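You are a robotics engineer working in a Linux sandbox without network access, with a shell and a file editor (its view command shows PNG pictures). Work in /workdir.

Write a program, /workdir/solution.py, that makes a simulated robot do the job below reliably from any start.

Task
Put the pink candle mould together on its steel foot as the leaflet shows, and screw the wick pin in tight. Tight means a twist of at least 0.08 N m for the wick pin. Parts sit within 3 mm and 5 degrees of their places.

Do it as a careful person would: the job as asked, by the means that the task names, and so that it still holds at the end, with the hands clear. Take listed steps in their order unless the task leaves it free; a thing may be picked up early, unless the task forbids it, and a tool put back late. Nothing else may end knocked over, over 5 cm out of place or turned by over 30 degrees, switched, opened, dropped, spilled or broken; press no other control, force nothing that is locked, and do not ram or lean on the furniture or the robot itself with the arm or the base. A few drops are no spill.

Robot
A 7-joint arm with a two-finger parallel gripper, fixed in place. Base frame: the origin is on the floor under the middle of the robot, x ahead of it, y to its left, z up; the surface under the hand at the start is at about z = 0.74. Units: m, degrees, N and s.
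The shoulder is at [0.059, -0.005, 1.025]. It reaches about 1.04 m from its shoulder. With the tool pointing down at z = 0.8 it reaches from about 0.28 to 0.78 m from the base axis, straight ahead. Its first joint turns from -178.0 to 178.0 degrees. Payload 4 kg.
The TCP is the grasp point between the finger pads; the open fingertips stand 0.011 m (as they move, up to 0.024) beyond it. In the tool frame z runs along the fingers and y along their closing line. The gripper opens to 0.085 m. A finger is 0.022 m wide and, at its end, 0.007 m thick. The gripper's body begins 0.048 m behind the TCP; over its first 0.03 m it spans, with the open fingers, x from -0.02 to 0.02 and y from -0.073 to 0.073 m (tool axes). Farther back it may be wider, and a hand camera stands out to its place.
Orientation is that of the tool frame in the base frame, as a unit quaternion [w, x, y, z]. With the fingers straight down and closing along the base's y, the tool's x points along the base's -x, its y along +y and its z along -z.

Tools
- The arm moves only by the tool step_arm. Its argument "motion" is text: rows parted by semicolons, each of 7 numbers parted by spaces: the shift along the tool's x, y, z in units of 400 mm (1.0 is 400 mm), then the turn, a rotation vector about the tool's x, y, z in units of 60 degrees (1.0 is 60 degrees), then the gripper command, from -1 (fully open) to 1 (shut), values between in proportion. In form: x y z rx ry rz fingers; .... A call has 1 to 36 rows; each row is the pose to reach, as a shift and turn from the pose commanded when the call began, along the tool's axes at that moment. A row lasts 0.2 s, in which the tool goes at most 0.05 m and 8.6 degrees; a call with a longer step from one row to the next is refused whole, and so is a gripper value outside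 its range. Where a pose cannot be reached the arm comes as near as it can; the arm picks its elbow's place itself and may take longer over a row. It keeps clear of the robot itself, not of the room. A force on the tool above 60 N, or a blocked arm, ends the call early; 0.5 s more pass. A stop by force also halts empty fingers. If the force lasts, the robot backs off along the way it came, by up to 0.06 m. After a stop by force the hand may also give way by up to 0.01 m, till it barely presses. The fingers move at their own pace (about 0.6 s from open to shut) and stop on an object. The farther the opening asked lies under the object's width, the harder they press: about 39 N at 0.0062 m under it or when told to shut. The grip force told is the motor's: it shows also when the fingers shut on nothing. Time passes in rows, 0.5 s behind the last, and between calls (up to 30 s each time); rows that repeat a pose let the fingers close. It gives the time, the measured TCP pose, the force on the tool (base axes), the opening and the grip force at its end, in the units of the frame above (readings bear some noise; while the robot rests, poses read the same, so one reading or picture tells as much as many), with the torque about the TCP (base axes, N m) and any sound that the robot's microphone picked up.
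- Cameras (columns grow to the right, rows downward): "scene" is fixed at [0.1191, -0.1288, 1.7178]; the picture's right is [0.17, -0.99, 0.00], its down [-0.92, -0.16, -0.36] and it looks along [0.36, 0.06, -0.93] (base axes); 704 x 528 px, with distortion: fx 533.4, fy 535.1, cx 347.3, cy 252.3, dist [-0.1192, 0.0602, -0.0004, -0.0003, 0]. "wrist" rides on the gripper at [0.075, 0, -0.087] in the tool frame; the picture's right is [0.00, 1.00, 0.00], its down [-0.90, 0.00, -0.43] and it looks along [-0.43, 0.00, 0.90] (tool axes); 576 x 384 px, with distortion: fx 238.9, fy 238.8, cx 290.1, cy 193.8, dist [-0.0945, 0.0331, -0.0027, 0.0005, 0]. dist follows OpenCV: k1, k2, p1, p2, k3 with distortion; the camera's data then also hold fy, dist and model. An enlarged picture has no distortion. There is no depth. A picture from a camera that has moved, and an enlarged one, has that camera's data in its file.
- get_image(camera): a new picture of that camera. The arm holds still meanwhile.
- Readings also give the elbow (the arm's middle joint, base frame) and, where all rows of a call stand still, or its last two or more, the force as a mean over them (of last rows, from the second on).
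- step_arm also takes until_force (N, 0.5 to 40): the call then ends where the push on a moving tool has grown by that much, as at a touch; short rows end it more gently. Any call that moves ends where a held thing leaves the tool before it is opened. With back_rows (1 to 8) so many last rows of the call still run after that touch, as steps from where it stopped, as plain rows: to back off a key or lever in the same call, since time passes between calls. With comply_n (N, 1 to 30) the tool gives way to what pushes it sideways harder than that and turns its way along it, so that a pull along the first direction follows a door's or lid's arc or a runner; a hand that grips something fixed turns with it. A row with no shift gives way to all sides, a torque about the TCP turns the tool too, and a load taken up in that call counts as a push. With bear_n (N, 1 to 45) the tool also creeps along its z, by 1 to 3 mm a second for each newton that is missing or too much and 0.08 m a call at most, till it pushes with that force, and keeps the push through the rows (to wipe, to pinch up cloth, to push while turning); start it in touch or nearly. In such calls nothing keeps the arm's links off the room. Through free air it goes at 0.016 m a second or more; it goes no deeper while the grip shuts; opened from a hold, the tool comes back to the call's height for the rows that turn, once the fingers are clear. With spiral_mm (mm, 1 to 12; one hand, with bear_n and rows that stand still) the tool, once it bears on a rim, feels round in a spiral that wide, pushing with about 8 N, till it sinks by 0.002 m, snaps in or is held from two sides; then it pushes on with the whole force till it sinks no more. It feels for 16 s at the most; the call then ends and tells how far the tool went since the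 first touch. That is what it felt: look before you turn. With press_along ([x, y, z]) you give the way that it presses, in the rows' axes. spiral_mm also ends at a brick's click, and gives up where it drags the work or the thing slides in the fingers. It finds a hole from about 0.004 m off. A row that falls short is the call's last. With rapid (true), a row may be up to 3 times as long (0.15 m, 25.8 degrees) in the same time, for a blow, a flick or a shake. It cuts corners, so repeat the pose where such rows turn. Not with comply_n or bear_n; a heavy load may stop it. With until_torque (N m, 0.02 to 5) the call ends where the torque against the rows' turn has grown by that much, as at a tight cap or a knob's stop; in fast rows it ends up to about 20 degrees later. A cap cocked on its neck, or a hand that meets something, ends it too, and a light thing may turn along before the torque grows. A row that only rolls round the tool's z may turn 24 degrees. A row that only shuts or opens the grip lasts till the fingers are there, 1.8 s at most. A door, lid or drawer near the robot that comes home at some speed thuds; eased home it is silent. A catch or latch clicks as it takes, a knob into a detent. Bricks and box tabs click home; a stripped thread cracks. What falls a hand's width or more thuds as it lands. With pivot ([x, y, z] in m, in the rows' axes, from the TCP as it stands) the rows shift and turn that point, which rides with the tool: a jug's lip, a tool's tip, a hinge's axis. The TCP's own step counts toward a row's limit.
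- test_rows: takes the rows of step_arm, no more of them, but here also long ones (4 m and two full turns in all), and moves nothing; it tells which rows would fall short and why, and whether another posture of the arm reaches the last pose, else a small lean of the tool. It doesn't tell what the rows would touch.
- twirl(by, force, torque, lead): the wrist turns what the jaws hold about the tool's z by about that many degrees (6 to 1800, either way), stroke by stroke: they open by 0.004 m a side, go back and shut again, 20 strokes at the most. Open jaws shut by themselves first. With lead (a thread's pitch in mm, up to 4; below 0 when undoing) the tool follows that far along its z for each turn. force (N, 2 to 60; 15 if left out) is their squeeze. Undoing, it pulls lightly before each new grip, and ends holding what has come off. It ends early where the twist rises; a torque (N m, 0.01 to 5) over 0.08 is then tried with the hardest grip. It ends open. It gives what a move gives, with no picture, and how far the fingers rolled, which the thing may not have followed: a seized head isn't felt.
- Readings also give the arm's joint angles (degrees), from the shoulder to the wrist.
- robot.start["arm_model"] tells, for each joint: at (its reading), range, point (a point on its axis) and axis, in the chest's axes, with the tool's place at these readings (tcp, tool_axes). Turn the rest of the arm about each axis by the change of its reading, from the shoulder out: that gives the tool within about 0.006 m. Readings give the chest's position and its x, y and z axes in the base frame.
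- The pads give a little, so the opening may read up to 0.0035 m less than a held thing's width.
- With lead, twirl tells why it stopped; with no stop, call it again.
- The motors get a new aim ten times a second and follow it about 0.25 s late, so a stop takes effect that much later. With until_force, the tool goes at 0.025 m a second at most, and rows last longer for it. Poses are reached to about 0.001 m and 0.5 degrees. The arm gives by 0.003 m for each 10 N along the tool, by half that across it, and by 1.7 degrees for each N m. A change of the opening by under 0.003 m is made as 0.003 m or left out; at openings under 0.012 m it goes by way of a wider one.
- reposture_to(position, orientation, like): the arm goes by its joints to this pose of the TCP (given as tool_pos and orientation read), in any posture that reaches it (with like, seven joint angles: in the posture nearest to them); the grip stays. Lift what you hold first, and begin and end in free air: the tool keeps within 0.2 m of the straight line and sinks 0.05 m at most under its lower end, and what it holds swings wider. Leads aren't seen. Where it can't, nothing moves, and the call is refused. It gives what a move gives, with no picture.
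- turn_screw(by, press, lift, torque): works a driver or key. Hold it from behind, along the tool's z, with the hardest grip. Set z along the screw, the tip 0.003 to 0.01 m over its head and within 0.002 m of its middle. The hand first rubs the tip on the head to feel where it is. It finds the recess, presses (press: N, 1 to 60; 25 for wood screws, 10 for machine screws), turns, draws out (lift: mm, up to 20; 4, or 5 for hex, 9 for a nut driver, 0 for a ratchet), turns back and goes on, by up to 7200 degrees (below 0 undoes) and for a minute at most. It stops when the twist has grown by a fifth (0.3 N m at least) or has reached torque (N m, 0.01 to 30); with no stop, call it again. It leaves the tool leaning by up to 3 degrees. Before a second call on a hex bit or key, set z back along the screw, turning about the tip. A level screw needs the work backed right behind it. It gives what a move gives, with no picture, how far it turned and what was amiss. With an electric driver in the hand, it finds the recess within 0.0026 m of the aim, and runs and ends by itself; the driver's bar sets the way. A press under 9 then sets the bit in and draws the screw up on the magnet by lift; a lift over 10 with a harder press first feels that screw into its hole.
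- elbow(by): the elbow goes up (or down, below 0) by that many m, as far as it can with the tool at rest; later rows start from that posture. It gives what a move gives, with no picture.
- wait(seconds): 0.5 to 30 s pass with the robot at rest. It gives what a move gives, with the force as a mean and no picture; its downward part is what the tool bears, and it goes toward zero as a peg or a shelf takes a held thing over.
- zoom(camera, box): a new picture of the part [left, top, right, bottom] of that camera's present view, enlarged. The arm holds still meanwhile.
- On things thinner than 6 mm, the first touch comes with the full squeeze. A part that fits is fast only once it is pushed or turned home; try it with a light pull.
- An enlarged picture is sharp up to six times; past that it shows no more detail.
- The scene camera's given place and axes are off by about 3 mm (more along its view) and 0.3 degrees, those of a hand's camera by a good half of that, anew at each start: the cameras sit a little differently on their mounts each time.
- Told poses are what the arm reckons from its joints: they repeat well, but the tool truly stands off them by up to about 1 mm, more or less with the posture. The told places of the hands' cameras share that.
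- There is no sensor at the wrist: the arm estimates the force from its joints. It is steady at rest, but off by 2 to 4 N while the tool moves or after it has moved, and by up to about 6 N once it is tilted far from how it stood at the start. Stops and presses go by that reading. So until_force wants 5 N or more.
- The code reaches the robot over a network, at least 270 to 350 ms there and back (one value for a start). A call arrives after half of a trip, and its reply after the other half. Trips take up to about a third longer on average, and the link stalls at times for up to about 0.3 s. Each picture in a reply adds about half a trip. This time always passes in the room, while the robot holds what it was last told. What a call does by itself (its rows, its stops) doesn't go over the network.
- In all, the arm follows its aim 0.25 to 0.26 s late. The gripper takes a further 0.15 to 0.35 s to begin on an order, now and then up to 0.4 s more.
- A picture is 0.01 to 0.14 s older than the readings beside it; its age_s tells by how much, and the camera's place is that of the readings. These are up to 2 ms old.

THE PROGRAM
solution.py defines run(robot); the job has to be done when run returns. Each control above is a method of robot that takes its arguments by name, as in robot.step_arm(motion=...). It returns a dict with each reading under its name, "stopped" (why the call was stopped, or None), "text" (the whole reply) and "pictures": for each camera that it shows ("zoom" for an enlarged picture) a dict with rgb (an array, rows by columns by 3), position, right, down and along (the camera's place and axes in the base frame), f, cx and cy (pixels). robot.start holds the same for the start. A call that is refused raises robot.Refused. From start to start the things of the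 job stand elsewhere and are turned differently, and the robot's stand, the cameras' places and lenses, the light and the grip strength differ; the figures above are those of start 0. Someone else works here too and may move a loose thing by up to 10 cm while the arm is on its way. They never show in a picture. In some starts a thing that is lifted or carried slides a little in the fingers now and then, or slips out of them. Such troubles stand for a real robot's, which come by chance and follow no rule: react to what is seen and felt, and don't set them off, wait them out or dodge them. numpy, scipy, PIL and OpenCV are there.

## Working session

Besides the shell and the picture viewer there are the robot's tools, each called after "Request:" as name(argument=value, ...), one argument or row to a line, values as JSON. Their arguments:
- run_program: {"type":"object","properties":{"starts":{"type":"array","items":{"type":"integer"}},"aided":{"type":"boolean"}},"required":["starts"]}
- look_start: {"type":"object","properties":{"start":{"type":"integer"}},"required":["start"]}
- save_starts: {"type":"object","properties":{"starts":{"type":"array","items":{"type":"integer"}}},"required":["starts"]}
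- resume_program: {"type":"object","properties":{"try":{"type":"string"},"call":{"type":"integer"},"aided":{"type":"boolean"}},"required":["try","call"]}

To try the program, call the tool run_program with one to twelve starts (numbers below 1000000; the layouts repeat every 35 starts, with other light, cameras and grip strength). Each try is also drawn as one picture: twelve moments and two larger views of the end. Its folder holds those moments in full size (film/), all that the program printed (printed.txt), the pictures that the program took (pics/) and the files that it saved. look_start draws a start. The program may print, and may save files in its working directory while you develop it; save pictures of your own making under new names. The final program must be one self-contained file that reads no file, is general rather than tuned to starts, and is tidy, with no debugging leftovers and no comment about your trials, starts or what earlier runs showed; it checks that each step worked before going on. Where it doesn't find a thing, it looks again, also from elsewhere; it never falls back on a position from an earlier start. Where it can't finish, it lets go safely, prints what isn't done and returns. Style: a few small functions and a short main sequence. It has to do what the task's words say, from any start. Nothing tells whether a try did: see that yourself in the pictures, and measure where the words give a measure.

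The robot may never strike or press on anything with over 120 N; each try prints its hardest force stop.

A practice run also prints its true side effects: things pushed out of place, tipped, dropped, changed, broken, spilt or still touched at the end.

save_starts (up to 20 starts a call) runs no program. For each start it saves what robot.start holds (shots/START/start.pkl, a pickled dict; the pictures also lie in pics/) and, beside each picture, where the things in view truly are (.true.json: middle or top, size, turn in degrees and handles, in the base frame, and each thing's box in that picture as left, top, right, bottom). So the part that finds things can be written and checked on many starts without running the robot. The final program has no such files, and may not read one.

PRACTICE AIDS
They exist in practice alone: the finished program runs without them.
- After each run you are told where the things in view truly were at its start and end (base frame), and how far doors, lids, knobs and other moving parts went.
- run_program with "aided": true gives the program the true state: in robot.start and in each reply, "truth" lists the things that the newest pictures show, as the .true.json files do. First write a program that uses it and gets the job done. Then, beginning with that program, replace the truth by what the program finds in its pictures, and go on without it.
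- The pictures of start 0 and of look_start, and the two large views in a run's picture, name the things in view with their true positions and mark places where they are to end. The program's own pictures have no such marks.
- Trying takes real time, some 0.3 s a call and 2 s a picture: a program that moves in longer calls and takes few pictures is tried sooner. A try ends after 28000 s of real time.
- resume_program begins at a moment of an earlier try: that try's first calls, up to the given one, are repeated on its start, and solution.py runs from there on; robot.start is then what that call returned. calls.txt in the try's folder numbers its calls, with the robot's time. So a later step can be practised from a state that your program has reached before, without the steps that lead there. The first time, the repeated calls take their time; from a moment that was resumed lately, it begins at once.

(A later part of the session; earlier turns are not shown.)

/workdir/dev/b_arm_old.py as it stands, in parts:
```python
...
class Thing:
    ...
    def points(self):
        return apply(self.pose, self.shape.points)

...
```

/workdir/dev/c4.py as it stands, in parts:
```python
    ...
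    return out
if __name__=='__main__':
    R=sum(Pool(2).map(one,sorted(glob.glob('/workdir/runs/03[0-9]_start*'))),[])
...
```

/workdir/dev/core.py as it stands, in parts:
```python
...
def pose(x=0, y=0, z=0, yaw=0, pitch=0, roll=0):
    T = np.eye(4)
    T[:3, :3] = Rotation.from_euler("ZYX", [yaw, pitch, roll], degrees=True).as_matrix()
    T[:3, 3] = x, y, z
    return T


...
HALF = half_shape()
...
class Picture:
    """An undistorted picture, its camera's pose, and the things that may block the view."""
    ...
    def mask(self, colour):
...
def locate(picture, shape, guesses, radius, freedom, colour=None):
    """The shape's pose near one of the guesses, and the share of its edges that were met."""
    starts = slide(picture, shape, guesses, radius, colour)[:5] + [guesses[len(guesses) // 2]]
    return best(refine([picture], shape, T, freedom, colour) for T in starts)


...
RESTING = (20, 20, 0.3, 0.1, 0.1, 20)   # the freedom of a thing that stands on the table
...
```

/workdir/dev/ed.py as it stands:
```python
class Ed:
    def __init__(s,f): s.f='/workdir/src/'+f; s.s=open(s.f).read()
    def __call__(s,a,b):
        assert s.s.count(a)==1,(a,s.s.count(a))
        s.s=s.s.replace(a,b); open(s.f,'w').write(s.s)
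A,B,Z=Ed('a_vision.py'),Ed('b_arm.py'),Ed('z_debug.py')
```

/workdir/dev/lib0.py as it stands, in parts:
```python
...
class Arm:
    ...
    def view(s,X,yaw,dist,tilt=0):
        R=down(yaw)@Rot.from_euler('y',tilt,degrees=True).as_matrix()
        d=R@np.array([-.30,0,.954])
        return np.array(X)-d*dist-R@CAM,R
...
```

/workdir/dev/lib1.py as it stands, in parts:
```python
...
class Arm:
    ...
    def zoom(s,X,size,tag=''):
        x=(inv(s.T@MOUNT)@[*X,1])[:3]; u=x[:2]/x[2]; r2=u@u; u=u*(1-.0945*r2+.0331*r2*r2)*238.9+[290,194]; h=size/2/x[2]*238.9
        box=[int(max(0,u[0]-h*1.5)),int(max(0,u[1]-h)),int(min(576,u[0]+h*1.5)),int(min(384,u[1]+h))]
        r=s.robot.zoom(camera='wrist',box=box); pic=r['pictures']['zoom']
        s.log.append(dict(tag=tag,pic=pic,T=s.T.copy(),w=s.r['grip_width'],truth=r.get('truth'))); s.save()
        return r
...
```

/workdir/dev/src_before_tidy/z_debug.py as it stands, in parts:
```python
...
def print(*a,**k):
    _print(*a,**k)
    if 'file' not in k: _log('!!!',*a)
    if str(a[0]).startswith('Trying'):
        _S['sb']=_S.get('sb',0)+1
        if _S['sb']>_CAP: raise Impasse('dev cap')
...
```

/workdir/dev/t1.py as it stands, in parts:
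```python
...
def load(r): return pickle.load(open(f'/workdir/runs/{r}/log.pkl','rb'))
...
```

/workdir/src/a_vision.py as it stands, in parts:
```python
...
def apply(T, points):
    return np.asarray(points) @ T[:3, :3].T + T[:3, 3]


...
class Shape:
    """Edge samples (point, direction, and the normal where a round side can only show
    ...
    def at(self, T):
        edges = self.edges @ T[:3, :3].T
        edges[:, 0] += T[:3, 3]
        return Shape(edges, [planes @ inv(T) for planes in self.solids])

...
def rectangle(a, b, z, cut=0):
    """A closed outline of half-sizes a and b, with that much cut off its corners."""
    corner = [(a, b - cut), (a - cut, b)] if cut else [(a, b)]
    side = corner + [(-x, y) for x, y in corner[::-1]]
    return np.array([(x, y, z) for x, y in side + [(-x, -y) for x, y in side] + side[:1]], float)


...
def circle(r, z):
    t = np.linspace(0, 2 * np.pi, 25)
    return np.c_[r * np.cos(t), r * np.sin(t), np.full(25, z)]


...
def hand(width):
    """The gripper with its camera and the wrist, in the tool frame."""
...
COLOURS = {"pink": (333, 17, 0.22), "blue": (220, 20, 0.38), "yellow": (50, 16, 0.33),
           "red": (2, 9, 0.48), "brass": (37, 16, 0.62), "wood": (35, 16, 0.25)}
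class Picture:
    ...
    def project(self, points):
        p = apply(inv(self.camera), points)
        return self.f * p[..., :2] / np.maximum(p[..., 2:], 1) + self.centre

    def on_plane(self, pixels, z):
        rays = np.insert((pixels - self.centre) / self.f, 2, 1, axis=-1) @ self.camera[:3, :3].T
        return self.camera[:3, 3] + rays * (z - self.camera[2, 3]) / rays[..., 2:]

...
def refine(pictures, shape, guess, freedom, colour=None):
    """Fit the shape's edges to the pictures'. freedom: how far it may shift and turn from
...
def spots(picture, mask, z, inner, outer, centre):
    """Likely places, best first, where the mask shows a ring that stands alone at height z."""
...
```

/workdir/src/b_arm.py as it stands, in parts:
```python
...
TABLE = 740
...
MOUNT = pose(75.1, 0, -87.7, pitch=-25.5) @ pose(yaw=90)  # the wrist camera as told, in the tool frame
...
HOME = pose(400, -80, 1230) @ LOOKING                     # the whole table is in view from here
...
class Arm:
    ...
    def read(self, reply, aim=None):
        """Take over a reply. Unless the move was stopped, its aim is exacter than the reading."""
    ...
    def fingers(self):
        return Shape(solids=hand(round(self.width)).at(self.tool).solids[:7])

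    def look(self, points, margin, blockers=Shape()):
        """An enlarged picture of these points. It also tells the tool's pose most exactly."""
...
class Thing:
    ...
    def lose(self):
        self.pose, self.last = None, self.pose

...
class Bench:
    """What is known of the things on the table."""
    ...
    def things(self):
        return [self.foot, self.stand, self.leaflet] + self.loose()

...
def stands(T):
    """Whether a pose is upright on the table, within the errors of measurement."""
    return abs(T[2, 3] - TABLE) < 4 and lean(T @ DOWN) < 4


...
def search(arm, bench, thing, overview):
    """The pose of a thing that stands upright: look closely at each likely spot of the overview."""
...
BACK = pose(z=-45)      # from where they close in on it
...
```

View /workdir/runs/042_start122/film.png

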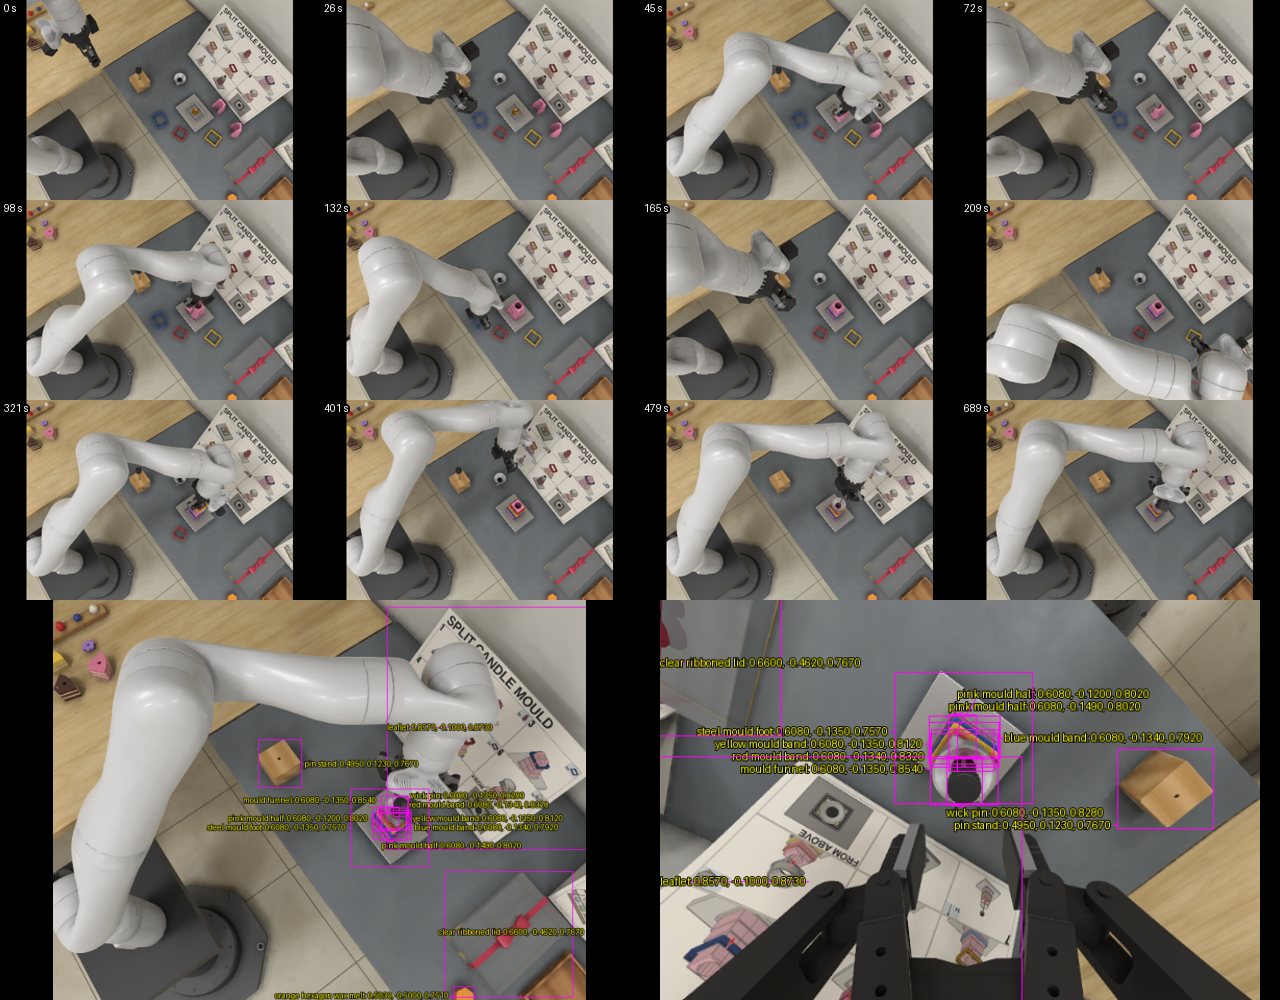

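```bash
cd /workdir/runs/042_start122 && ls pics | grep png | sed -n 26,36p | tr '\n' ' '; python3 - <<'EOF'
import cv2,numpy as np,glob
fs=sorted(glob.glob('pics/*zoom.png'))
# zoom calls in order
z=[int(l.split()[0]) for l in open('calls.txt') if 'zoom' in l]
sel=[fs[z.index(c)] for c in (78,83,90)]
print(sel)
ims=[cv2.imread(f) for f in sel]
ims=[cv2.resize(i,(int(380*i.shape[1]/i.shape[0]),380),interpolation=cv2.INTER_AREA) for i in ims]
cv2.imwrite('/workdir/dev/m.png',np.hstack(ims))
EOF
```

```text
090_zoom.png 096_zoom.png 100_zoom.png 107_zoom.png 115_zoom.png 118_zoom.png 120_zoom.png 123_zoom.png 127_zoom.png 129_zoom.png 131_zoom.png ['pics/100_zoom.png', 'pics/107_zoom.png', 'pics/115_zoom.png']
```

View /workdir/dev/m.png

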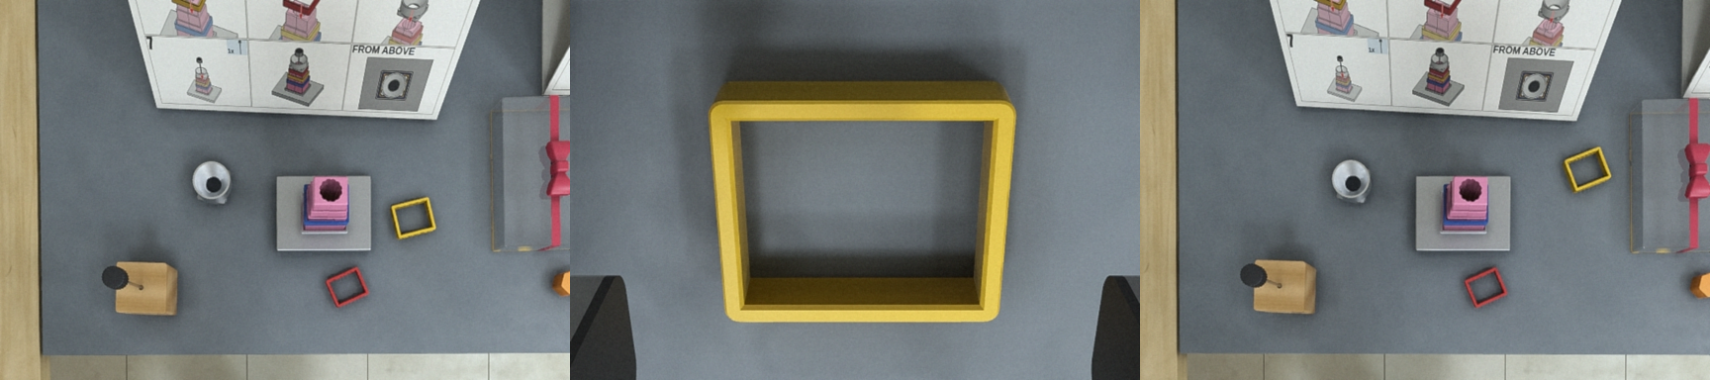

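```bash
cd /workdir && md5sum solution.py runs/042_start124/solution.py && grep -c "DEV ONLY\|pickle\|open(" solution.py; cp solution.py dev/final_candidate.py
```

```text
ff1e9f73194c9e6ced44cdb66ed9e7b6  solution.py
ff1e9f73194c9e6ced44cdb66ed9e7b6  runs/042_start124/solution.py
0
```

Request:
run_program(
  starts=[20,21,22,23,24,25,26,27,28,29,30,31],
)

```text
start 20: the program ran to its end; ended at 589 s after 175 calls; force stops 0; side effects: none; picture: runs/043_start20/film.png
truly, at the start (base frame, m): pink mould half middle [0.698, -0.083, 0.786], turned -172.0 degrees; pink mould half middle [0.608, 0.101, 0.786], turned 128.0 degrees; blue mould band middle [0.518, 0.204, 0.746], turned -129.0 degrees; yellow mould band middle [0.481, 0.0, 0.746], turned -103.0 degrees; red mould band middle [0.456, -0.091, 0.746], turned -2.0 degrees; mould funnel middle [0.626, -0.24, 0.754], turned 0.0 degrees; wick pin middle [0.69, 0.213, 0.82], turned -6.0 degrees; steel mould foot middle [0.608, -0.035, 0.757], turned -90.0 degrees
truly, at the end (base frame, m): pink mould half middle [0.608, -0.02, 0.802], turned 90.0 degrees; pink mould half middle [0.608, -0.049, 0.802], turned -90.0 degrees; blue mould band middle [0.608, -0.034, 0.792], turned 90.0 degrees; yellow mould band middle [0.608, -0.035, 0.812], turned -90.0 degrees; red mould band middle [0.608, -0.034, 0.832], turned -90.0 degrees; mould funnel middle [0.609, -0.035, 0.854], turned 90.0 degrees; wick pin middle [0.608, -0.035, 0.828], turned -18.0 degrees; steel mould foot middle [0.608, -0.035, 0.757], turned -90.0 degrees; leaflet middle [0.865, 0.034, 0.873], turned -86.0 degrees; pin stand middle [0.69, 0.214, 0.767], turned -96.0 degrees; clear ribboned lid middle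 [0.66, -0.362, 0.767], turned 1.0 degrees; orange hexagon wax melt middle [0.503, -0.4, 0.751], turned -73.0 degrees
The mould is together and the wick pin is tight.

start 21: the program ran to its end; ended at 670 s after 191 calls; force stops 0; side effects: none; picture: runs/043_start21/film.png
truly, at the start (base frame, m): pink mould half middle [0.621, 0.048, 0.786], turned -31.0 degrees; pink mould half middle [0.721, 0.028, 0.786], turned -21.0 degrees; blue mould band middle [0.494, 0.068, 0.746], turned -57.0 degrees; yellow mould band middle [0.666, -0.225, 0.746], turned 73.0 degrees; red mould band middle [0.462, -0.244, 0.746], turned 15.0 degrees; mould funnel middle [0.492, -0.032, 0.754], turned 136.0 degrees; wick pin middle [0.611, 0.196, 0.82], turned 33.0 degrees; orange hexagon wax melt middle [0.503, -0.45, 0.751], turned -73.0 degrees; purple triangle wax melt middle [0.536, -0.518, 0.751], turned -50.0 degrees
truly, at the end (base frame, m): pink mould half middle [0.608, -0.07, 0.802], turned 90.0 degrees; pink mould half middle [0.608, -0.099, 0.802], turned -90.0 degrees; blue mould band middle [0.607, -0.084, 0.792], turned -90.0 degrees; yellow mould band middle [0.607, -0.085, 0.812], turned 90.0 degrees; red mould band middle [0.608, -0.085, 0.832], turned 90.0 degrees; mould funnel middle [0.608, -0.085, 0.854], turned 90.0 degrees; wick pin middle [0.608, -0.085, 0.828], turned -1.0 degrees; steel mould foot middle [0.608, -0.085, 0.757], turned -90.0 degrees; leaflet middle [0.875, -0.094, 0.873], turned -92.0 degrees; pin stand middle [0.61, 0.197, 0.767], turned -57.0 degrees; clear ribboned lid middle [0.66, -0.412, 0.767], turned 1.0 degrees; orange hexagon wax melt middle [0.503, -0.45, 0.751], turned -73.0 degrees
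Trying again: the yellow band is not where it was.
The mould is together and the wick pin is tight.

start 22: the program ran to its end; ended at 854 s after 225 calls; force stops 0; side effects: none; picture: runs/043_start22/film.png
truly, at the start (base frame, m): pink mould half middle [0.723, -0.17, 0.786], turned 140.0 degrees; pink mould half middle [0.77, 0.015, 0.786], turned 47.0 degrees; blue mould band middle [0.598, 0.136, 0.746], turned -4.0 degrees; yellow mould band middle [0.541, -0.053, 0.746], turned 106.0 degrees; red mould band middle [0.487, 0.07, 0.746], turned 75.0 degrees; mould funnel middle [0.543, -0.167, 0.754], turned 114.0 degrees; wick pin middle [0.704, 0.178, 0.82], turned 10.0 degrees
truly, at the end (base frame, m): pink mould half middle [0.659, -0.02, 0.802], turned 90.0 degrees; pink mould half middle [0.659, -0.049, 0.802], turned -90.0 degrees; blue mould band middle [0.659, -0.034, 0.792], turned -90.0 degrees; yellow mould band middle [0.659, -0.034, 0.812], turned 90.0 degrees; red mould band middle [0.659, -0.035, 0.832], turned 90.0 degrees; mould funnel middle [0.659, -0.035, 0.854], turned 90.0 degrees; wick pin middle [0.658, -0.035, 0.828], turned 1.0 degrees; steel mould foot middle [0.658, -0.035, 0.757], turned -90.0 degrees; leaflet middle [0.914, -0.047, 0.873], turned -90.0 degrees; pin stand middle [0.704, 0.18, 0.767], turned -80.0 degrees; clear ribboned lid middle [0.71, -0.362, 0.767], turned 1.0 degrees; orange hexagon wax melt middle [0.553, -0.4, 0.751], turned -73.0 degrees
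Trying again: the blue band is not where it was.
Trying again: the blue band slipped out of the fingers.
The mould is together and the wick pin is tight.

start 23: the program ran to its end; ended at 602 s after 172 calls; force stops 0; side effects: none; picture: runs/043_start23/film.png
truly, at the start (base frame, m): pink mould half middle [0.818, -0.214, 0.786], turned 114.0 degrees; pink mould half middle [0.589, -0.041, 0.786], turned -177.0 degrees; blue mould band middle [0.757, 0.045, 0.746], turned 62.0 degrees; yellow mould band middle [0.587, -0.181, 0.746], turned -104.0 degrees; red mould band middle [0.531, 0.065, 0.746], turned 173.0 degrees; mould funnel middle [0.688, -0.241, 0.754], turned 129.0 degrees; wick pin middle [0.646, 0.098, 0.82], turned -19.0 degrees; steel mould foot middle [0.708, -0.085, 0.757], turned -90.0 degrees; orange hexagon wax melt middle [0.603, -0.45, 0.751], turned -73.0 degrees; clear ribboned lid middle [0.76, -0.412, 0.767], turned 1.0 degrees; pin stand middle [0.646, 0.1, 0.767], turned -109.0 degrees; purple triangle wax melt middle [0.636, -0.518, 0.751], turned -50.0 degrees
truly, at the end (base frame, m): pink mould half middle [0.708, -0.099, 0.802], turned -90.0 degrees; pink mould half middle [0.708, -0.07, 0.802], turned 90.0 degrees; blue mould band middle [0.708, -0.084, 0.792], turned 90.0 degrees; yellow mould band middle [0.708, -0.085, 0.812], turned -90.0 degrees; red mould band middle [0.708, -0.084, 0.832], turned 90.0 degrees; mould funnel middle [0.708, -0.085, 0.854], turned 90.0 degrees; wick pin middle [0.708, -0.085, 0.828], turned -28.0 degrees; steel mould foot middle [0.708, -0.085, 0.757], turned -90.0 degrees; pin stand middle [0.646, 0.1, 0.767], turned -109.0 degrees; leaflet middle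 [0.975, -0.043, 0.873], turned -90.0 degrees; clear ribboned lid middle [0.76, -0.412, 0.767], turned 1.0 degrees; orange hexagon wax melt middle [0.603, -0.45, 0.751], turned -73.0 degrees
The mould is together and the wick pin is tight.

start 24: the program ran to its end; ended at 1911 s after 460 calls; force stops 0; side effects: none; picture: runs/043_start24/film.png
truly, at the start (base frame, m): pink mould half middle [0.591, -0.33, 0.786], turned -72.0 degrees; pink mould half middle [0.608, 0.038, 0.786], turned 85.0 degrees; blue mould band middle [0.448, -0.237, 0.746], turned -87.0 degrees; yellow mould band middle [0.38, -0.065, 0.746], turned 2.0 degrees; red mould band middle [0.683, -0.119, 0.746], turned -178.0 degrees; mould funnel middle [0.447, -0.319, 0.754], turned 172.0 degrees; wick pin middle [0.508, 0.037, 0.82], turned 26.0 degrees; steel mould foot middle [0.558, -0.135, 0.757], turned -90.0 degrees; orange hexagon wax melt middle [0.453, -0.5, 0.751], turned -73.0 degrees; pin stand middle [0.506, 0.038, 0.767], turned -64.0 degrees
truly, at the end (base frame, m): pink mould half middle [0.559, -0.149, 0.802], turned -90.0 degrees; pink mould half middle [0.608, 0.038, 0.786], turned 85.0 degrees; blue mould band middle [0.448, -0.237, 0.746], turned -87.0 degrees; yellow mould band middle [0.38, -0.065, 0.746], turned 2.0 degrees; red mould band middle [0.683, -0.119, 0.746], turned -178.0 degrees; mould funnel middle [0.447, -0.319, 0.754], turned 172.0 degrees; wick pin middle [0.508, 0.037, 0.82], turned 26.0 degrees; pin stand middle [0.506, 0.038, 0.767], turned -64.0 degrees; steel mould foot middle [0.558, -0.135, 0.757], turned -90.0 degrees; leaflet middle [0.83, -0.135, 0.873], turned -91.0 degrees
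Trying again: the mould half is not where it was.
Trying again: the mould half is not where it was.
Trying again: the mould half is not where it was.
Trying again: the mould half is not where it was.
Trying again: the mould half is not where it was.
Trying again: the mould half is not where it was.
Trying again: the mould half is not where it was.
Trying again: the mould half is not where it was.
Trying again: the mould half is not where it was.
Trying again: the mould half is not where it was.
Trying again: the mould half is not where it was.
Trying again: the mould half is not where it was.
Trying again: the mould half is not where it was.
Trying again: the mould half is not where it was.
Trying again: the mould half is not where it was.
Trying again: the mould half is not where it was.
Trying again: the mould half is not where it was.
Trying again: the mould half is not where it was.
Trying again: the mould half is not where it was.
Trying again: the mould half is not where it was.
Trying again: the mould half is not where it was.
Trying again: the mould half is not where it was.
Trying again: the mould half is not where it was.
Trying again: the mould half is not where it was.
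Trying again: the mould half is not where it was.
Trying again: the mould half is not where it was.
Trying again: the mould half is not where it was.
Trying again: the mould half is not where it was.
Trying again: the mould half is not where it was.
Stopped: there were too many setbacks. Not done: fitting the mould half, fitting the blue band, fitting the yellow band, fitting the red band, fitting the funnel, fitting the wick pin, tightening the wick pin.

start 25: the program ran to its end; ended at 582 s after 173 calls; force stops 0; side effects: none; picture: runs/043_start25/film.png
truly, at the start (base frame, m): pink mould half middle [0.603, -0.199, 0.786], turned 144.0 degrees; pink mould half middle [0.555, -0.022, 0.786], turned 60.0 degrees; blue mould band middle [0.591, 0.138, 0.746], turned 30.0 degrees; yellow mould band middle [0.793, -0.327, 0.746], turned -77.0 degrees; red mould band middle [0.651, -0.019, 0.746], turned -78.0 degrees; mould funnel middle [0.689, -0.269, 0.754], turned -163.0 degrees; wick pin middle [0.717, 0.091, 0.82], turned -10.0 degrees; pin stand middle [0.717, 0.092, 0.767], turned -100.0 degrees
truly, at the end (base frame, m): pink mould half middle [0.708, -0.12, 0.802], turned 90.0 degrees; pink mould half middle [0.708, -0.149, 0.802], turned -90.0 degrees; blue mould band middle [0.709, -0.135, 0.792], turned -90.0 degrees; yellow mould band middle [0.709, -0.135, 0.812], turned -90.0 degrees; red mould band middle [0.709, -0.135, 0.832], turned -90.0 degrees; mould funnel middle [0.709, -0.135, 0.854], turned -90.0 degrees; wick pin middle [0.708, -0.135, 0.827], turned -26.0 degrees; steel mould foot middle [0.708, -0.135, 0.757], turned -90.0 degrees; leaflet middle [0.957, -0.09, 0.873], turned -87.0 degrees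; pin stand middle [0.717, 0.092, 0.767], turned -100.0 degrees; clear ribboned lid middle [0.76, -0.462, 0.767], turned 1.0 degrees; orange hexagon wax melt middle [0.603, -0.5, 0.751], turned -73.0 degrees
The mould is together and the wick pin is tight.

start 26: the program ran to its end; ended at 579 s after 171 calls; force stops 0; side effects: none; picture: runs/043_start26/film.png
truly, at the start (base frame, m): pink mould half middle [0.489, -0.149, 0.786], turned -73.0 degrees; pink mould half middle [0.435, -0.08, 0.786], turned 17.0 degrees; blue mould band middle [0.498, 0.077, 0.746], turned 82.0 degrees; yellow mould band middle [0.498, -0.249, 0.746], turned -25.0 degrees; red mould band middle [0.635, 0.095, 0.746], turned 54.0 degrees; mould funnel middle [0.624, -0.303, 0.754], turned -22.0 degrees; wick pin middle [0.599, -0.001, 0.82], turned 1.0 degrees; orange hexagon wax melt middle [0.503, -0.5, 0.751], turned -73.0 degrees
truly, at the end (base frame, m): pink mould half middle [0.608, -0.149, 0.802], turned -90.0 degrees; pink mould half middle [0.608, -0.12, 0.802], turned 90.0 degrees; blue mould band middle [0.608, -0.135, 0.792], turned 90.0 degrees; yellow mould band middle [0.609, -0.134, 0.812], turned -90.0 degrees; red mould band middle [0.608, -0.134, 0.832], turned -90.0 degrees; mould funnel middle [0.608, -0.134, 0.854], turned -90.0 degrees; wick pin middle [0.608, -0.135, 0.828], turned 4.0 degrees; steel mould foot middle [0.608, -0.135, 0.757], turned -90.0 degrees; pin stand middle [0.599, 0.001, 0.767], turned -89.0 degrees; leaflet middle [0.872, -0.115, 0.873], turned -89.0 degrees; clear ribboned lid middle [0.66, -0.462, 0.767], turned 1.0 degrees; orange hexagon wax melt middle [0.503, -0.5, 0.751], turned -73.0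 degrees
The mould is together and the wick pin is tight.

start 27: the program ran to its end; ended at 599 s after 177 calls; force stops 0; side effects: none; picture: runs/043_start27/film.png
truly, at the start (base frame, m): pink mould half middle [0.618, -0.331, 0.786], turned 49.0 degrees; pink mould half middle [0.758, 0.067, 0.786], turned -161.0 degrees; blue mould band middle [0.592, 0.002, 0.746], turned 57.0 degrees; yellow mould band middle [0.533, -0.133, 0.746], turned -44.0 degrees; red mould band middle [0.481, 0.045, 0.746], turned 58.0 degrees; mould funnel middle [0.754, -0.299, 0.754], turned 147.0 degrees; wick pin middle [0.625, 0.123, 0.82], turned -3.0 degrees; steel mould foot middle [0.658, -0.135, 0.757], turned -90.0 degrees; orange hexagon wax melt middle [0.553, -0.5, 0.751], turned -73.0 degrees; clear ribboned lid middle [0.71, -0.462, 0.767], turned 1.0 degrees; purple triangle wax melt middle [0.586, -0.568, 0.751], turned -50.0 degrees
truly, at the end (base frame, m): pink mould half middle [0.658, -0.15, 0.802], turned -91.0 degrees; pink mould half middle [0.659, -0.121, 0.802], turned 90.0 degrees; blue mould band middle [0.659, -0.135, 0.792], turned 89.0 degrees; yellow mould band middle [0.659, -0.136, 0.812], turned -90.0 degrees; red mould band middle [0.659, -0.135, 0.832], turned 90.0 degrees; mould funnel middle [0.659, -0.135, 0.854], turned 90.0 degrees; wick pin middle [0.658, -0.135, 0.828], turned -31.0 degrees; steel mould foot middle [0.658, -0.135, 0.757], turned -90.0 degrees; leaflet middle [0.921, -0.051, 0.873], turned -89.0 degrees; pin stand middle [0.625, 0.125, 0.767], turned -93.0 degrees; clear ribboned lid middle [0.71, -0.462, 0.767], turned 1.0 degrees; orange hexagon wax melt middle [0.553, -0.5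, 0.751], turned -73.0 degrees
The mould is together and the wick pin is tight.

start 28: the program ran to its end; ended at 573 s after 177 calls; force stops 0; side effects: none; picture: runs/043_start28/film.png
truly, at the start (base frame, m): pink mould half middle [0.693, -0.273, 0.786], turned 93.0 degrees; pink mould half middle [0.586, 0.039, 0.786], turned 164.0 degrees; blue mould band middle [0.674, 0.254, 0.746], turned -96.0 degrees; yellow mould band middle [0.445, 0.032, 0.746], turned -177.0 degrees; red mould band middle [0.496, -0.08, 0.746], turned 17.0 degrees; mould funnel middle [0.718, -0.168, 0.754], turned 87.0 degrees; wick pin middle [0.583, 0.155, 0.82], turned 0.0 degrees
truly, at the end (base frame, m): pink mould half middle [0.608, -0.1, 0.802], turned -90.0 degrees; pink mould half middle [0.608, -0.07, 0.802], turned 90.0 degrees; blue mould band middle [0.608, -0.085, 0.792], turned -90.0 degrees; yellow mould band middle [0.608, -0.085, 0.812], turned 90.0 degrees; red mould band middle [0.608, -0.085, 0.832], turned 90.0 degrees; mould funnel middle [0.609, -0.085, 0.854], turned 90.0 degrees; wick pin middle [0.608, -0.085, 0.828], turned -31.0 degrees; steel mould foot middle [0.608, -0.085, 0.757], turned -90.0 degrees; leaflet middle [0.879, -0.043, 0.873], turned -88.0 degrees; pin stand middle [0.582, 0.156, 0.767], turned -90.0 degrees; clear ribboned lid middle [0.66, -0.412, 0.767], turned 1.0 degrees; orange hexagon wax melt middle [0.503, -0.45, 0.751], turned -73.0 degrees
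The mould is together and the wick pin is tight.

start 29: the program ran to its end; ended at 562 s after 170 calls; force stops 0; side effects: none; picture: runs/043_start29/film.png
truly, at the start (base frame, m): pink mould half middle [0.585, -0.17, 0.786], turned 91.0 degrees; pink mould half middle [0.621, 0.084, 0.786], turned 95.0 degrees; blue mould band middle [0.404, 0.156, 0.746], turned -173.0 degrees; yellow mould band middle [0.504, -0.175, 0.746], turned 57.0 degrees; red mould band middle [0.407, -0.057, 0.746], turned -94.0 degrees; mould funnel middle [0.662, -0.208, 0.754], turned -1.0 degrees; wick pin middle [0.6, 0.213, 0.82], turned -26.0 degrees; orange hexagon wax melt middle [0.453, -0.4, 0.751], turned -73.0 degrees; clear ribboned lid middle [0.61, -0.362, 0.767], turned 1.0 degrees; purple triangle wax melt middle [0.486, -0.468, 0.751], turned -50.0 degrees
truly, at the end (base frame, m): pink mould half middle [0.558, -0.049, 0.802], turned -90.0 degrees; pink mould half middle [0.559, -0.02, 0.802], turned 90.0 degrees; blue mould band middle [0.558, -0.035, 0.792], turned 90.0 degrees; yellow mould band middle [0.559, -0.035, 0.812], turned 89.0 degrees; red mould band middle [0.559, -0.035, 0.832], turned -90.0 degrees; mould funnel middle [0.558, -0.035, 0.854], turned 90.0 degrees; wick pin middle [0.558, -0.035, 0.828], turned -55.0 degrees; steel mould foot middle [0.558, -0.035, 0.757], turned -90.0 degrees; leaflet middle [0.805, 0.014, 0.873], turned -91.0 degrees; pin stand middle [0.6, 0.215, 0.767], turned -116.0 degrees; clear ribboned lid middle [0.61, -0.362, 0.767], turned 1.0 degrees; orange hexagon wax melt middle [0.453, -0.4, 0.751], turned -73.0 degrees
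The mould is together and the wick pin is tight.

start 30: the program ran to its end; ended at 571 s after 171 calls; force stops 0; side effects: none; picture: runs/043_start30/film.png
truly, at the start (base frame, m): pink mould half middle [0.395, -0.286, 0.786], turned -73.0 degrees; pink mould half middle [0.451, 0.119, 0.786], turned 157.0 degrees; blue mould band middle [0.466, -0.008, 0.746], turned 158.0 degrees; yellow mould band middle [0.407, -0.126, 0.746], turned -134.0 degrees; red mould band middle [0.501, -0.263, 0.746], turned -23.0 degrees; mould funnel middle [0.666, -0.114, 0.754], turned -129.0 degrees; steel mould foot middle [0.558, -0.135, 0.757], turned -90.0 degrees; pin stand middle [0.638, 0.096, 0.767], turned -85.0 degrees; leaflet middle [0.824, -0.088, 0.873], turned -92.0 degrees
truly, at the end (base frame, m): pink mould half middle [0.558, -0.15, 0.802], turned -90.0 degrees; pink mould half middle [0.558, -0.121, 0.802], turned 90.0 degrees; blue mould band middle [0.559, -0.136, 0.792], turned 90.0 degrees; yellow mould band middle [0.559, -0.135, 0.812], turned -90.0 degrees; red mould band middle [0.559, -0.135, 0.832], turned -90.0 degrees; mould funnel middle [0.558, -0.135, 0.854], turned -90.0 degrees; wick pin middle [0.558, -0.135, 0.828], turned -38.0 degrees; steel mould foot middle [0.558, -0.135, 0.757], turned -90.0 degrees; leaflet middle [0.824, -0.088, 0.873], turned -92.0 degrees; pin stand middle [0.637, 0.096, 0.767], turned -85.0 degrees; clear ribboned lid middle [0.61, -0.462, 0.767], turned 1.0 degrees; orange hexagon wax melt middle [0.453, -0.5, 0.751], turned -73.0 degrees
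The mould is together and the wick pin is tight.

start 31: the program ran to its end; ended at 584 s after 175 calls; force stops 0; side effects: none; picture: runs/043_start31/film.png
truly, at the start (base frame, m): pink mould half middle [0.736, -0.273, 0.786], turned 140.0 degrees; pink mould half middle [0.452, 0.079, 0.786], turned 54.0 degrees; blue mould band middle [0.725, -0.179, 0.746], turned 172.0 degrees; yellow mould band middle [0.706, 0.02, 0.746], turned 90.0 degrees; red mould band middle [0.522, -0.014, 0.746], turned 1.0 degrees; mould funnel middle [0.487, -0.23, 0.754], turned -116.0 degrees; wick pin middle [0.716, 0.117, 0.82], turned 29.0 degrees; pin stand middle [0.714, 0.118, 0.767], turned -61.0 degrees
truly, at the end (base frame, m): pink mould half middle [0.608, -0.12, 0.802], turned 90.0 degrees; pink mould half middle [0.608, -0.15, 0.802], turned -90.0 degrees; blue mould band middle [0.609, -0.135, 0.792], turned 90.0 degrees; yellow mould band middle [0.608, -0.135, 0.812], turned 90.0 degrees; red mould band middle [0.608, -0.135, 0.832], turned -90.0 degrees; mould funnel middle [0.608, -0.135, 0.854], turned -90.0 degrees; wick pin middle [0.608, -0.135, 0.828], turned -3.0 degrees; steel mould foot middle [0.608, -0.135, 0.757], turned -90.0 degrees; leaflet middle [0.883, -0.129, 0.873], turned -91.0 degrees; pin stand middle [0.714, 0.118, 0.767], turned -61.0 degrees; clear ribboned lid middle [0.66, -0.462, 0.767], turned 1.0 degrees; orange hexagon wax melt middle [0.503, -0.5, 0.751], turned -73.0 degrees
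The mould is together and the wick pin is tight.
```

```bash
cd /workdir/runs/043_start24 && awk 'NR>=30 && NR<=72 {printf "%s:%s ", $1, $4}' calls.txt; python3 - <<'EOF'
import cv2,numpy as np,glob,os
fs=sorted(glob.glob('pics/*zoom.png'),key=lambda f:int(os.path.basename(f).split('_')[0]))
print(len(fs)); sel=fs[15:23]; print(sel)
ims=[cv2.imread(f) for f in sel]
def fit(i):
    s=min(400/i.shape[1],320/i.shape[0]); i=cv2.resize(i,None,fx=s,fy=s,interpolation=cv2.INTER_AREA); return np.pad(i,((0,320-i.shape[0]),(0,400-i.shape[1]),(0,0)))
ims=[fit(i) for i in ims]
cv2.imwrite('/workdir/dev/m.png',np.vstack([np.hstack(ims[:4]),np.hstack(ims[4:])]))
EOF
```

```text
30:step_arm 31:zoom 32:step_arm 33:step_arm 34:zoom 35:step_arm 36:test_rows 37:step_arm 38:step_arm 39:zoom 40:step_arm 41:step_arm 42:zoom 43:step_arm 44:step_arm 45:zoom 46:step_arm 47:zoom 48:step_arm 49:zoom 50:step_arm 51:test_rows 52:step_arm 53:step_arm 54:zoom 55:step_arm 56:step_arm 57:zoom 58:step_arm 59:step_arm 60:zoom 61:step_arm 62:zoom 63:step_arm 64:zoom 65:step_arm 66:test_rows 67:step_arm 68:step_arm 69:zoom 70:step_arm 71:step_arm 72:zoom 156
['pics/050_zoom.png', 'pics/054_zoom.png', 'pics/058_zoom.png', 'pics/060_zoom.png', 'pics/063_zoom.png', 'pics/070_zoom.png', 'pics/074_zoom.png', 'pics/078_zoom.png']
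```

View /workdir/dev/m.png

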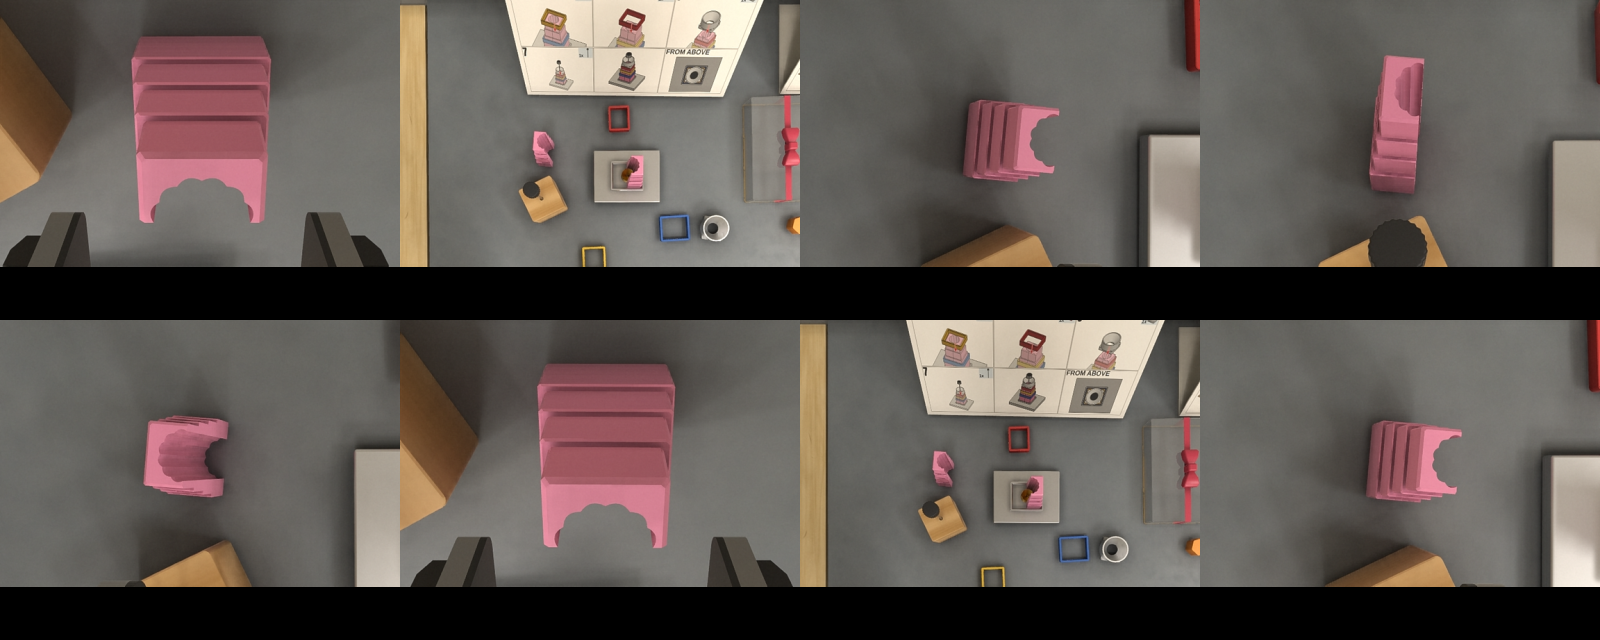

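```bash
cd /workdir && cp solution.py dev/core.py && cd dev && cat > c5.py <<'EOF'
from core import *
import core,json
np.set_printoptions(precision=2,suppress=True,linewidth=160)
def pic(f):
    j=json.load(open(f.replace('.png','.json'))); j['rgb']=cv2.imread(f)[...,::-1].copy()
    C=pose(*1000*np.array(j['position'])); C[:3,:3]=Rotation.from_matrix(np.c_[j['right'],j['down'],j['along']]).as_matrix()
    return Picture(j,C)
if __name__=='__main__':
  T=pose(608,38,740,85)@pose(-14.5)
  for n in (50,70):
    p=pic(f'../runs/043_start24/pics/{n:03d}_zoom.png'); h,s,v=cv2.split(p.hsv); hh=(h+180)%360-180
    sel=(abs(hh+15)<25)&(s>.22); print('hue',np.percentile(hh[sel],[5,25,50,75,95]),'sat',np.percentile(s[sel],[5,50,95]),'in mask',p.mask('pink')[sel].mean(),'grey rgb',np.median(p.image**2,axis=(0,1))*255)
    for col in ('pink',None): print(col,locate(p,HALF,[T],10,RESTING,col)[1])
EOF
python3 c5.py
```

```text
hue [-12.87  -9.9   -7.85  -6.78  -5.82] sat [0.37 0.43 0.47] in mask 0.24617112 grey rgb [114.51  95.86  94.71]
pink 0.36990595611285265
None 0.6677316293929713
hue [-12.8   -9.85  -7.88  -6.84  -5.83] sat [0.37 0.43 0.47] in mask 0.24450555 grey rgb [113.85  94.25  94.04]
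pink 0.3659305993690852
None 0.6403785488958991
```

```bash
cd /workdir/dev && cat > c6.py <<'EOF'
from c5 import *
import glob,os,re,pickle
# one recorded overview for each start; things placed by the program's own finder with loose masks
runs={}
for r in sorted(glob.glob('../runs/0[2-4][0-9]_start*')):
    s=int(r.split('start')[1]); z=sorted(glob.glob(r+'/pics/*zoom.png'),key=lambda f:int(os.path.basename(f).split('_')[0]))
    if len(z)>12 and s!=36: runs[s]=z
out={}
for s,z in runs.items():
    ov=next(p for p in map(pic,z[:4]) if norm(p.camera[:3,3]-(HOME@MOUNT)[:3,3])<5 and p.f<700 and (p.on_plane(p.size*1.,TABLE)[1]<-350))
    rgb=ov.image**2; med=np.median(rgb,axis=(0,1)); d=dict(med=med,z=z,ov=z[[norm(pic(f).camera-ov.camera)+abs(pic(f).f-ov.f)<1e-6 for f in z[:4]].index(True)])
    core.COLOURS['pink']=(338,20,.22)
    foot=next(spots(ov,ov.mask('brass'),TABLE+30,0,11,(600,-100)))
    for col,zz,a,b in (('brass',30,0,11),('wood',45,0,46),('pink',46,0,26),('blue',8,23,36),('yellow',8,20.5,33.5),('red',8,18,31)):
        x,y=foot if col=='brass' else next(spots(ov,ov.mask(col),TABLE+zz,a,b,foot))
        m=np.zeros(rgb.shape[:2],np.uint8); cv2.fillConvexPoly(m,cv2.convexHull(ov.project(circle(b,TABLE+zz)+(x,y,0)).astype(np.int32)),1)
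        px=rgb[m>0]; c=px/px.sum(1,keepdims=True); dist=norm(c-med/med.sum(),axis=1); d[col]=px[dist>0.6*np.quantile(dist,.9)]
    out[s]=d
pickle.dump(out,open('c6.pkl','wb')); print(len(out))
EOF
timeout 560 python3 c6.py && cat > c7.py <<'EOF'
import pickle,numpy as np,cv2
np.set_printoptions(precision=2,suppress=True,linewidth=160)
D=pickle.load(open('c6.pkl','rb')); M=np.array([d['med']/d['med'].mean() for d in D.values()])
print('table mean',M.mean(0),'min',M.min(0),'max',M.max(0),'bright',np.percentile([d['med'].mean() for d in D.values()],[0,50,100]))
for name,g in (('raw',lambda d:1),('grey',lambda d:d['med'].mean()/d['med']),('mean',lambda d:M.mean(0)*d['med'].mean()/d['med'])):
    print(name)
    for col in ('pink','red','blue','yellow','brass','wood'):
        v=[]
        for d in D.values():
            hsv=cv2.cvtColor((d[col]*g(d)).astype(np.float32)[None],cv2.COLOR_RGB2HSV)[0]; h=(hsv[:,0]+90)%360-90; v.append([np.median(h),np.median(hsv[:,1])])
        v=np.array(v); print('  ',col,'hue',np.percentile(v[:,0],[0,5,50,95,100]).round(),'sat',np.percentile(v[:,1],[0,5,50,95,100]))
EOF
python3 c7.py
```

```text
79
table mean [1.01 1.01 0.98] min [0.93 0.98 0.93] max [1.07 1.03 1.06] bright [0.35 0.44 0.59]
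raw
   pink hue [-36. -25. -20. -14. -12.] sat [0.34 0.36 0.4  0.45 0.46]
   red hue [-3. -1.  1.  2.  4.] sat [0.53 0.56 0.6  0.65 0.66]
   blue hue [218. 219. 220. 221. 222.] sat [0.45 0.5  0.55 0.6  0.61]
   yellow hue [34. 41. 44. 47. 51.] sat [0.46 0.57 0.63 0.68 0.7 ]
   brass hue [33. 34. 36. 37. 39.] sat [0.79 0.81 0.83 0.86 0.88]
   wood hue [31. 31. 34. 36. 39.] sat [0.4  0.45 0.49 0.53 0.54]
grey
   pink hue [-29. -28. -23. -20. -19.] sat [0.35 0.36 0.4  0.42 0.44]
   red hue [-2. -1. -0.  1.  1.] sat [0.53 0.56 0.59 0.62 0.64]
   blue hue [219. 219. 220. 222. 222.] sat [0.51 0.53 0.56 0.6  0.61]
   yellow hue [34. 43. 44. 46. 47.] sat [0.48 0.57 0.62 0.65 0.68]
   brass hue [35. 35. 36. 37. 37.] sat [0.78 0.8  0.83 0.85 0.86]
   wood hue [32. 32. 34. 35. 36.] sat [0.45 0.45 0.47 0.5  0.5 ]
mean
   pink hue [-25. -24. -19. -17. -16.] sat [0.36 0.37 0.41 0.43 0.44]
   red hue [-0.  0.  1.  2.  2.] sat [0.54 0.57 0.6  0.64 0.65]
   blue hue [218. 218. 220. 221. 222.] sat [0.49 0.51 0.55 0.59 0.6 ]
   yellow hue [34. 43. 44. 46. 47.] sat [0.49 0.58 0.63 0.67 0.69]
   brass hue [35. 35. 36. 36. 37.] sat [0.79 0.81 0.83 0.86 0.87]
   wood hue [32. 33. 34. 35. 36.] sat [0.47 0.47 0.49 0.51 0.52]
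```

```bash
cd /workdir && cp solution.py dev/old.py && cat > dev/e.py <<'EOF'
from ed import *
A('''COLOURS = {"pink": (333, 17, 0.22), "blue": (220, 20, 0.38), "yellow": (50, 16, 0.33),
           "red": (2, 9, 0.48), "brass"''','''COLOURS = {"pink": (337, 19, 0.22), "blue": (220, 20, 0.38), "yellow": (50, 16, 0.33),
           "red": (1, 9, 0.48), "brass"''')
A('''    """An undistorted picture, its camera's pose, and the things that may block the view."""

    def __init__(self, data, camera, blockers=Shape()):''','''    """An undistorted picture, its camera's pose and white balance, and the things that may block the view."""

    def __init__(self, data, camera, balance, blockers):''')
A('''cv2.GaussianBlur(data["rgb"].astype(np.float32) / 255, (0, 0), 0.7)''','''cv2.GaussianBlur((data["rgb"] * balance / 255).astype(np.float32), (0, 0), 0.7)''')
B('''        self.correction, self.calibrated = np.eye(4), False
''','''        self.correction, self.calibrated, self.balance = np.eye(4), False, np.ones(3)
''')
B('''    def look(self, points, margin, blockers=Shape()):
        """An enlarged picture of these points. It also tells the tool's pose most exactly."""
''','''    def look(self, points, margin, blockers=Shape(), grey=False):
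        """An enlarged picture of these points. It also tells the tool's pose most exactly.
        A view that is grey on the whole sets the white balance."""
''')
B('''        return Picture(data, camera @ self.correction, blockers + self.fingers())
''','''        if grey:
            tint = np.median(data["rgb"], axis=(0, 1)) + 1
            self.balance = tint.mean() / tint
        return Picture(data, camera @ self.correction, self.balance, blockers + self.fingers())
''')
B('''        overview = arm.look(rectangle(300, 400, TABLE) + (arm.tool[0, 3] + 260, arm.tool[1, 3], 0), 0)
''','''        field = rectangle(300, 400, TABLE) + (arm.tool[0, 3] + 260, arm.tool[1, 3], 0)
        overview = arm.look(field, 0, grey=bench.first_view is None)
''')
B('''    if share < part.proof:
        part.lose()
''','''    if share < part.proof:
        part.tried.append(arm.tool @ inv(BACK))     # another grasp will also give another view
        part.lose()
''')
EOF
cd dev && python3 e.py && cd .. && cat src/a_vision.py src/b_arm.py > dev/new.py && cd dev && cat > c8.py <<'EOF'
import old,new,glob,os,re,pickle,cv2,numpy as np
from multiprocessing import Pool
np.set_printoptions(precision=2,suppress=True,linewidth=160)
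def P(l): return new.pose(*np.array(re.search(r'share \S+ \[([^\]]*)\]',l).group(1).split(),float))
def one(r):
    if not os.path.exists(r+'/log.txt') or not os.path.exists(r+'/pics.pkl'): return []
    recs=pickle.load(open(r+'/pics.pkl','rb')); fs=sorted(glob.glob(f'{r}/pics/*zoom*.png'),key=lambda f:int(os.path.basename(f).split('_')[0]))
    L=open(r+'/log.txt').read().split('\n'); s0=[l for l in L if ' search ' in l and 'brass' in l]
    if not s0: return []
    no=int(re.search(r' v(\d+)',s0[0])[1])-1
    t=np.median(cv2.imread(fs[no-1])[...,::-1],axis=(0,1))+1; bal=t.mean()/t
    def both(n):
        q=recs[n-1]; d=dict(rgb=cv2.imread(fs[n-1])[...,::-1].copy(),f=q['f'],cx=q['centre'][0],cy=q['centre'][1]); bl=new.Shape(solids=new.hand(round(q['width'])).at(q['tool']).solids[:7])
        return old.Picture(d,q['camera'],bl),new.Picture(d,q['camera'],bal,bl)
    B=new.Bench(); th={t.colour:t for t in B.things()}; out=[]; ov=both(no); foot=P(s0[0])[:2,3]; seen={}
    for l in L:
        m=re.search(r'locate v(\d+) (search|inspect) \d+ (pink|red|blue|yellow|brass|wood|steel) share (\S+)',l)
        if not m or float(m[4])<.45: continue
        t=th[m[3]]; T=P(l)
        if not new.stands(T): continue
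        k=(m[2],m[3]); seen[k]=seen.get(k,0)+1
        if seen[k]>1+(m[3]=='pink'): continue
        sh=[mod.refine([p],t.shape,T,new.RESTING,t.colour)[1] for mod,p in zip((old,new),both(int(m[1])))]
        rk=[0,0]
        if m[2]=='search':
            c,z,a,b=t.ring; mid=new.apply(T,t.shape.points.mean(0))[:2]
            for i,p in enumerate(ov):
                sp=list(new.spots(p,p.mask(c),740+z,a,b,(600,-100) if c=='brass' else foot)); rk[i]=next((j for j,s in enumerate(sp) if np.linalg.norm(s-mid)<25),9)
        out.append((m[2],m[3],*sh,*rk,os.path.basename(r)))
    return out
if __name__=='__main__':
    R=sum(Pool(2).map(one,sorted(glob.glob('/workdir/runs/0[234][0-9]_start*'))),[])
    for k in sorted({x[:2] for x in R}):
        a=np.array([x[2:6] for x in R if x[:2]==k]); print(k,len(a),'old min/mean',a[:,0].min().round(2),a[:,0].mean().round(2),'new',a[:,1].min().round(2),a[:,1].mean().round(2),'rank max/mean old',a[:,2].max(),a[:,2].mean().round(2),'new',a[:,3].max(),a[:,3].mean().round(2))
EOF
OMP_NUM_THREADS=1 timeout 570 python3 c8.py
```

```text
('inspect', 'blue') 61 old min/mean 0.73 0.86 new 0.75 0.86 rank max/mean old 0.0 0.0 new 0.0 0.0
('inspect', 'pink') 126 old min/mean 0.61 0.83 new 0.69 0.83 rank max/mean old 0.0 0.0 new 0.0 0.0
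('inspect', 'red') 59 old min/mean 0.74 0.83 new 0.74 0.82 rank max/mean old 0.0 0.0 new 0.0 0.0
('inspect', 'steel') 59 old min/mean 0.81 0.86 new 0.81 0.86 rank max/mean old 0.0 0.0 new 0.0 0.0
('inspect', 'yellow') 60 old min/mean 0.74 0.83 new 0.75 0.83 rank max/mean old 0.0 0.0 new 0.0 0.0
('search', 'blue') 63 old min/mean 0.53 0.67 new 0.53 0.66 rank max/mean old 0.0 0.0 new 0.0 0.0
('search', 'brass') 63 old min/mean 0.56 0.65 new 0.55 0.65 rank max/mean old 0.0 0.0 new 0.0 0.0
('search', 'pink') 126 old min/mean 0.68 0.82 new 0.68 0.82 rank max/mean old 1.0 0.5 new 1.0 0.5
('search', 'red') 63 old min/mean 0.51 0.66 new 0.51 0.66 rank max/mean old 0.0 0.0 new 0.0 0.0
('search', 'steel') 63 old min/mean 0.59 0.76 new 0.56 0.75 rank max/mean old 1.0 0.11 new 1.0 0.06
('search', 'wood') 63 old min/mean 0.46 0.59 new 0.45 0.59 rank max/mean old 0.0 0.0 new 0.0 0.0
('search', 'yellow') 63 old min/mean 0.45 0.62 new 0.46 0.62 rank max/mean old 1.0 0.05 new 1.0 0.03
```

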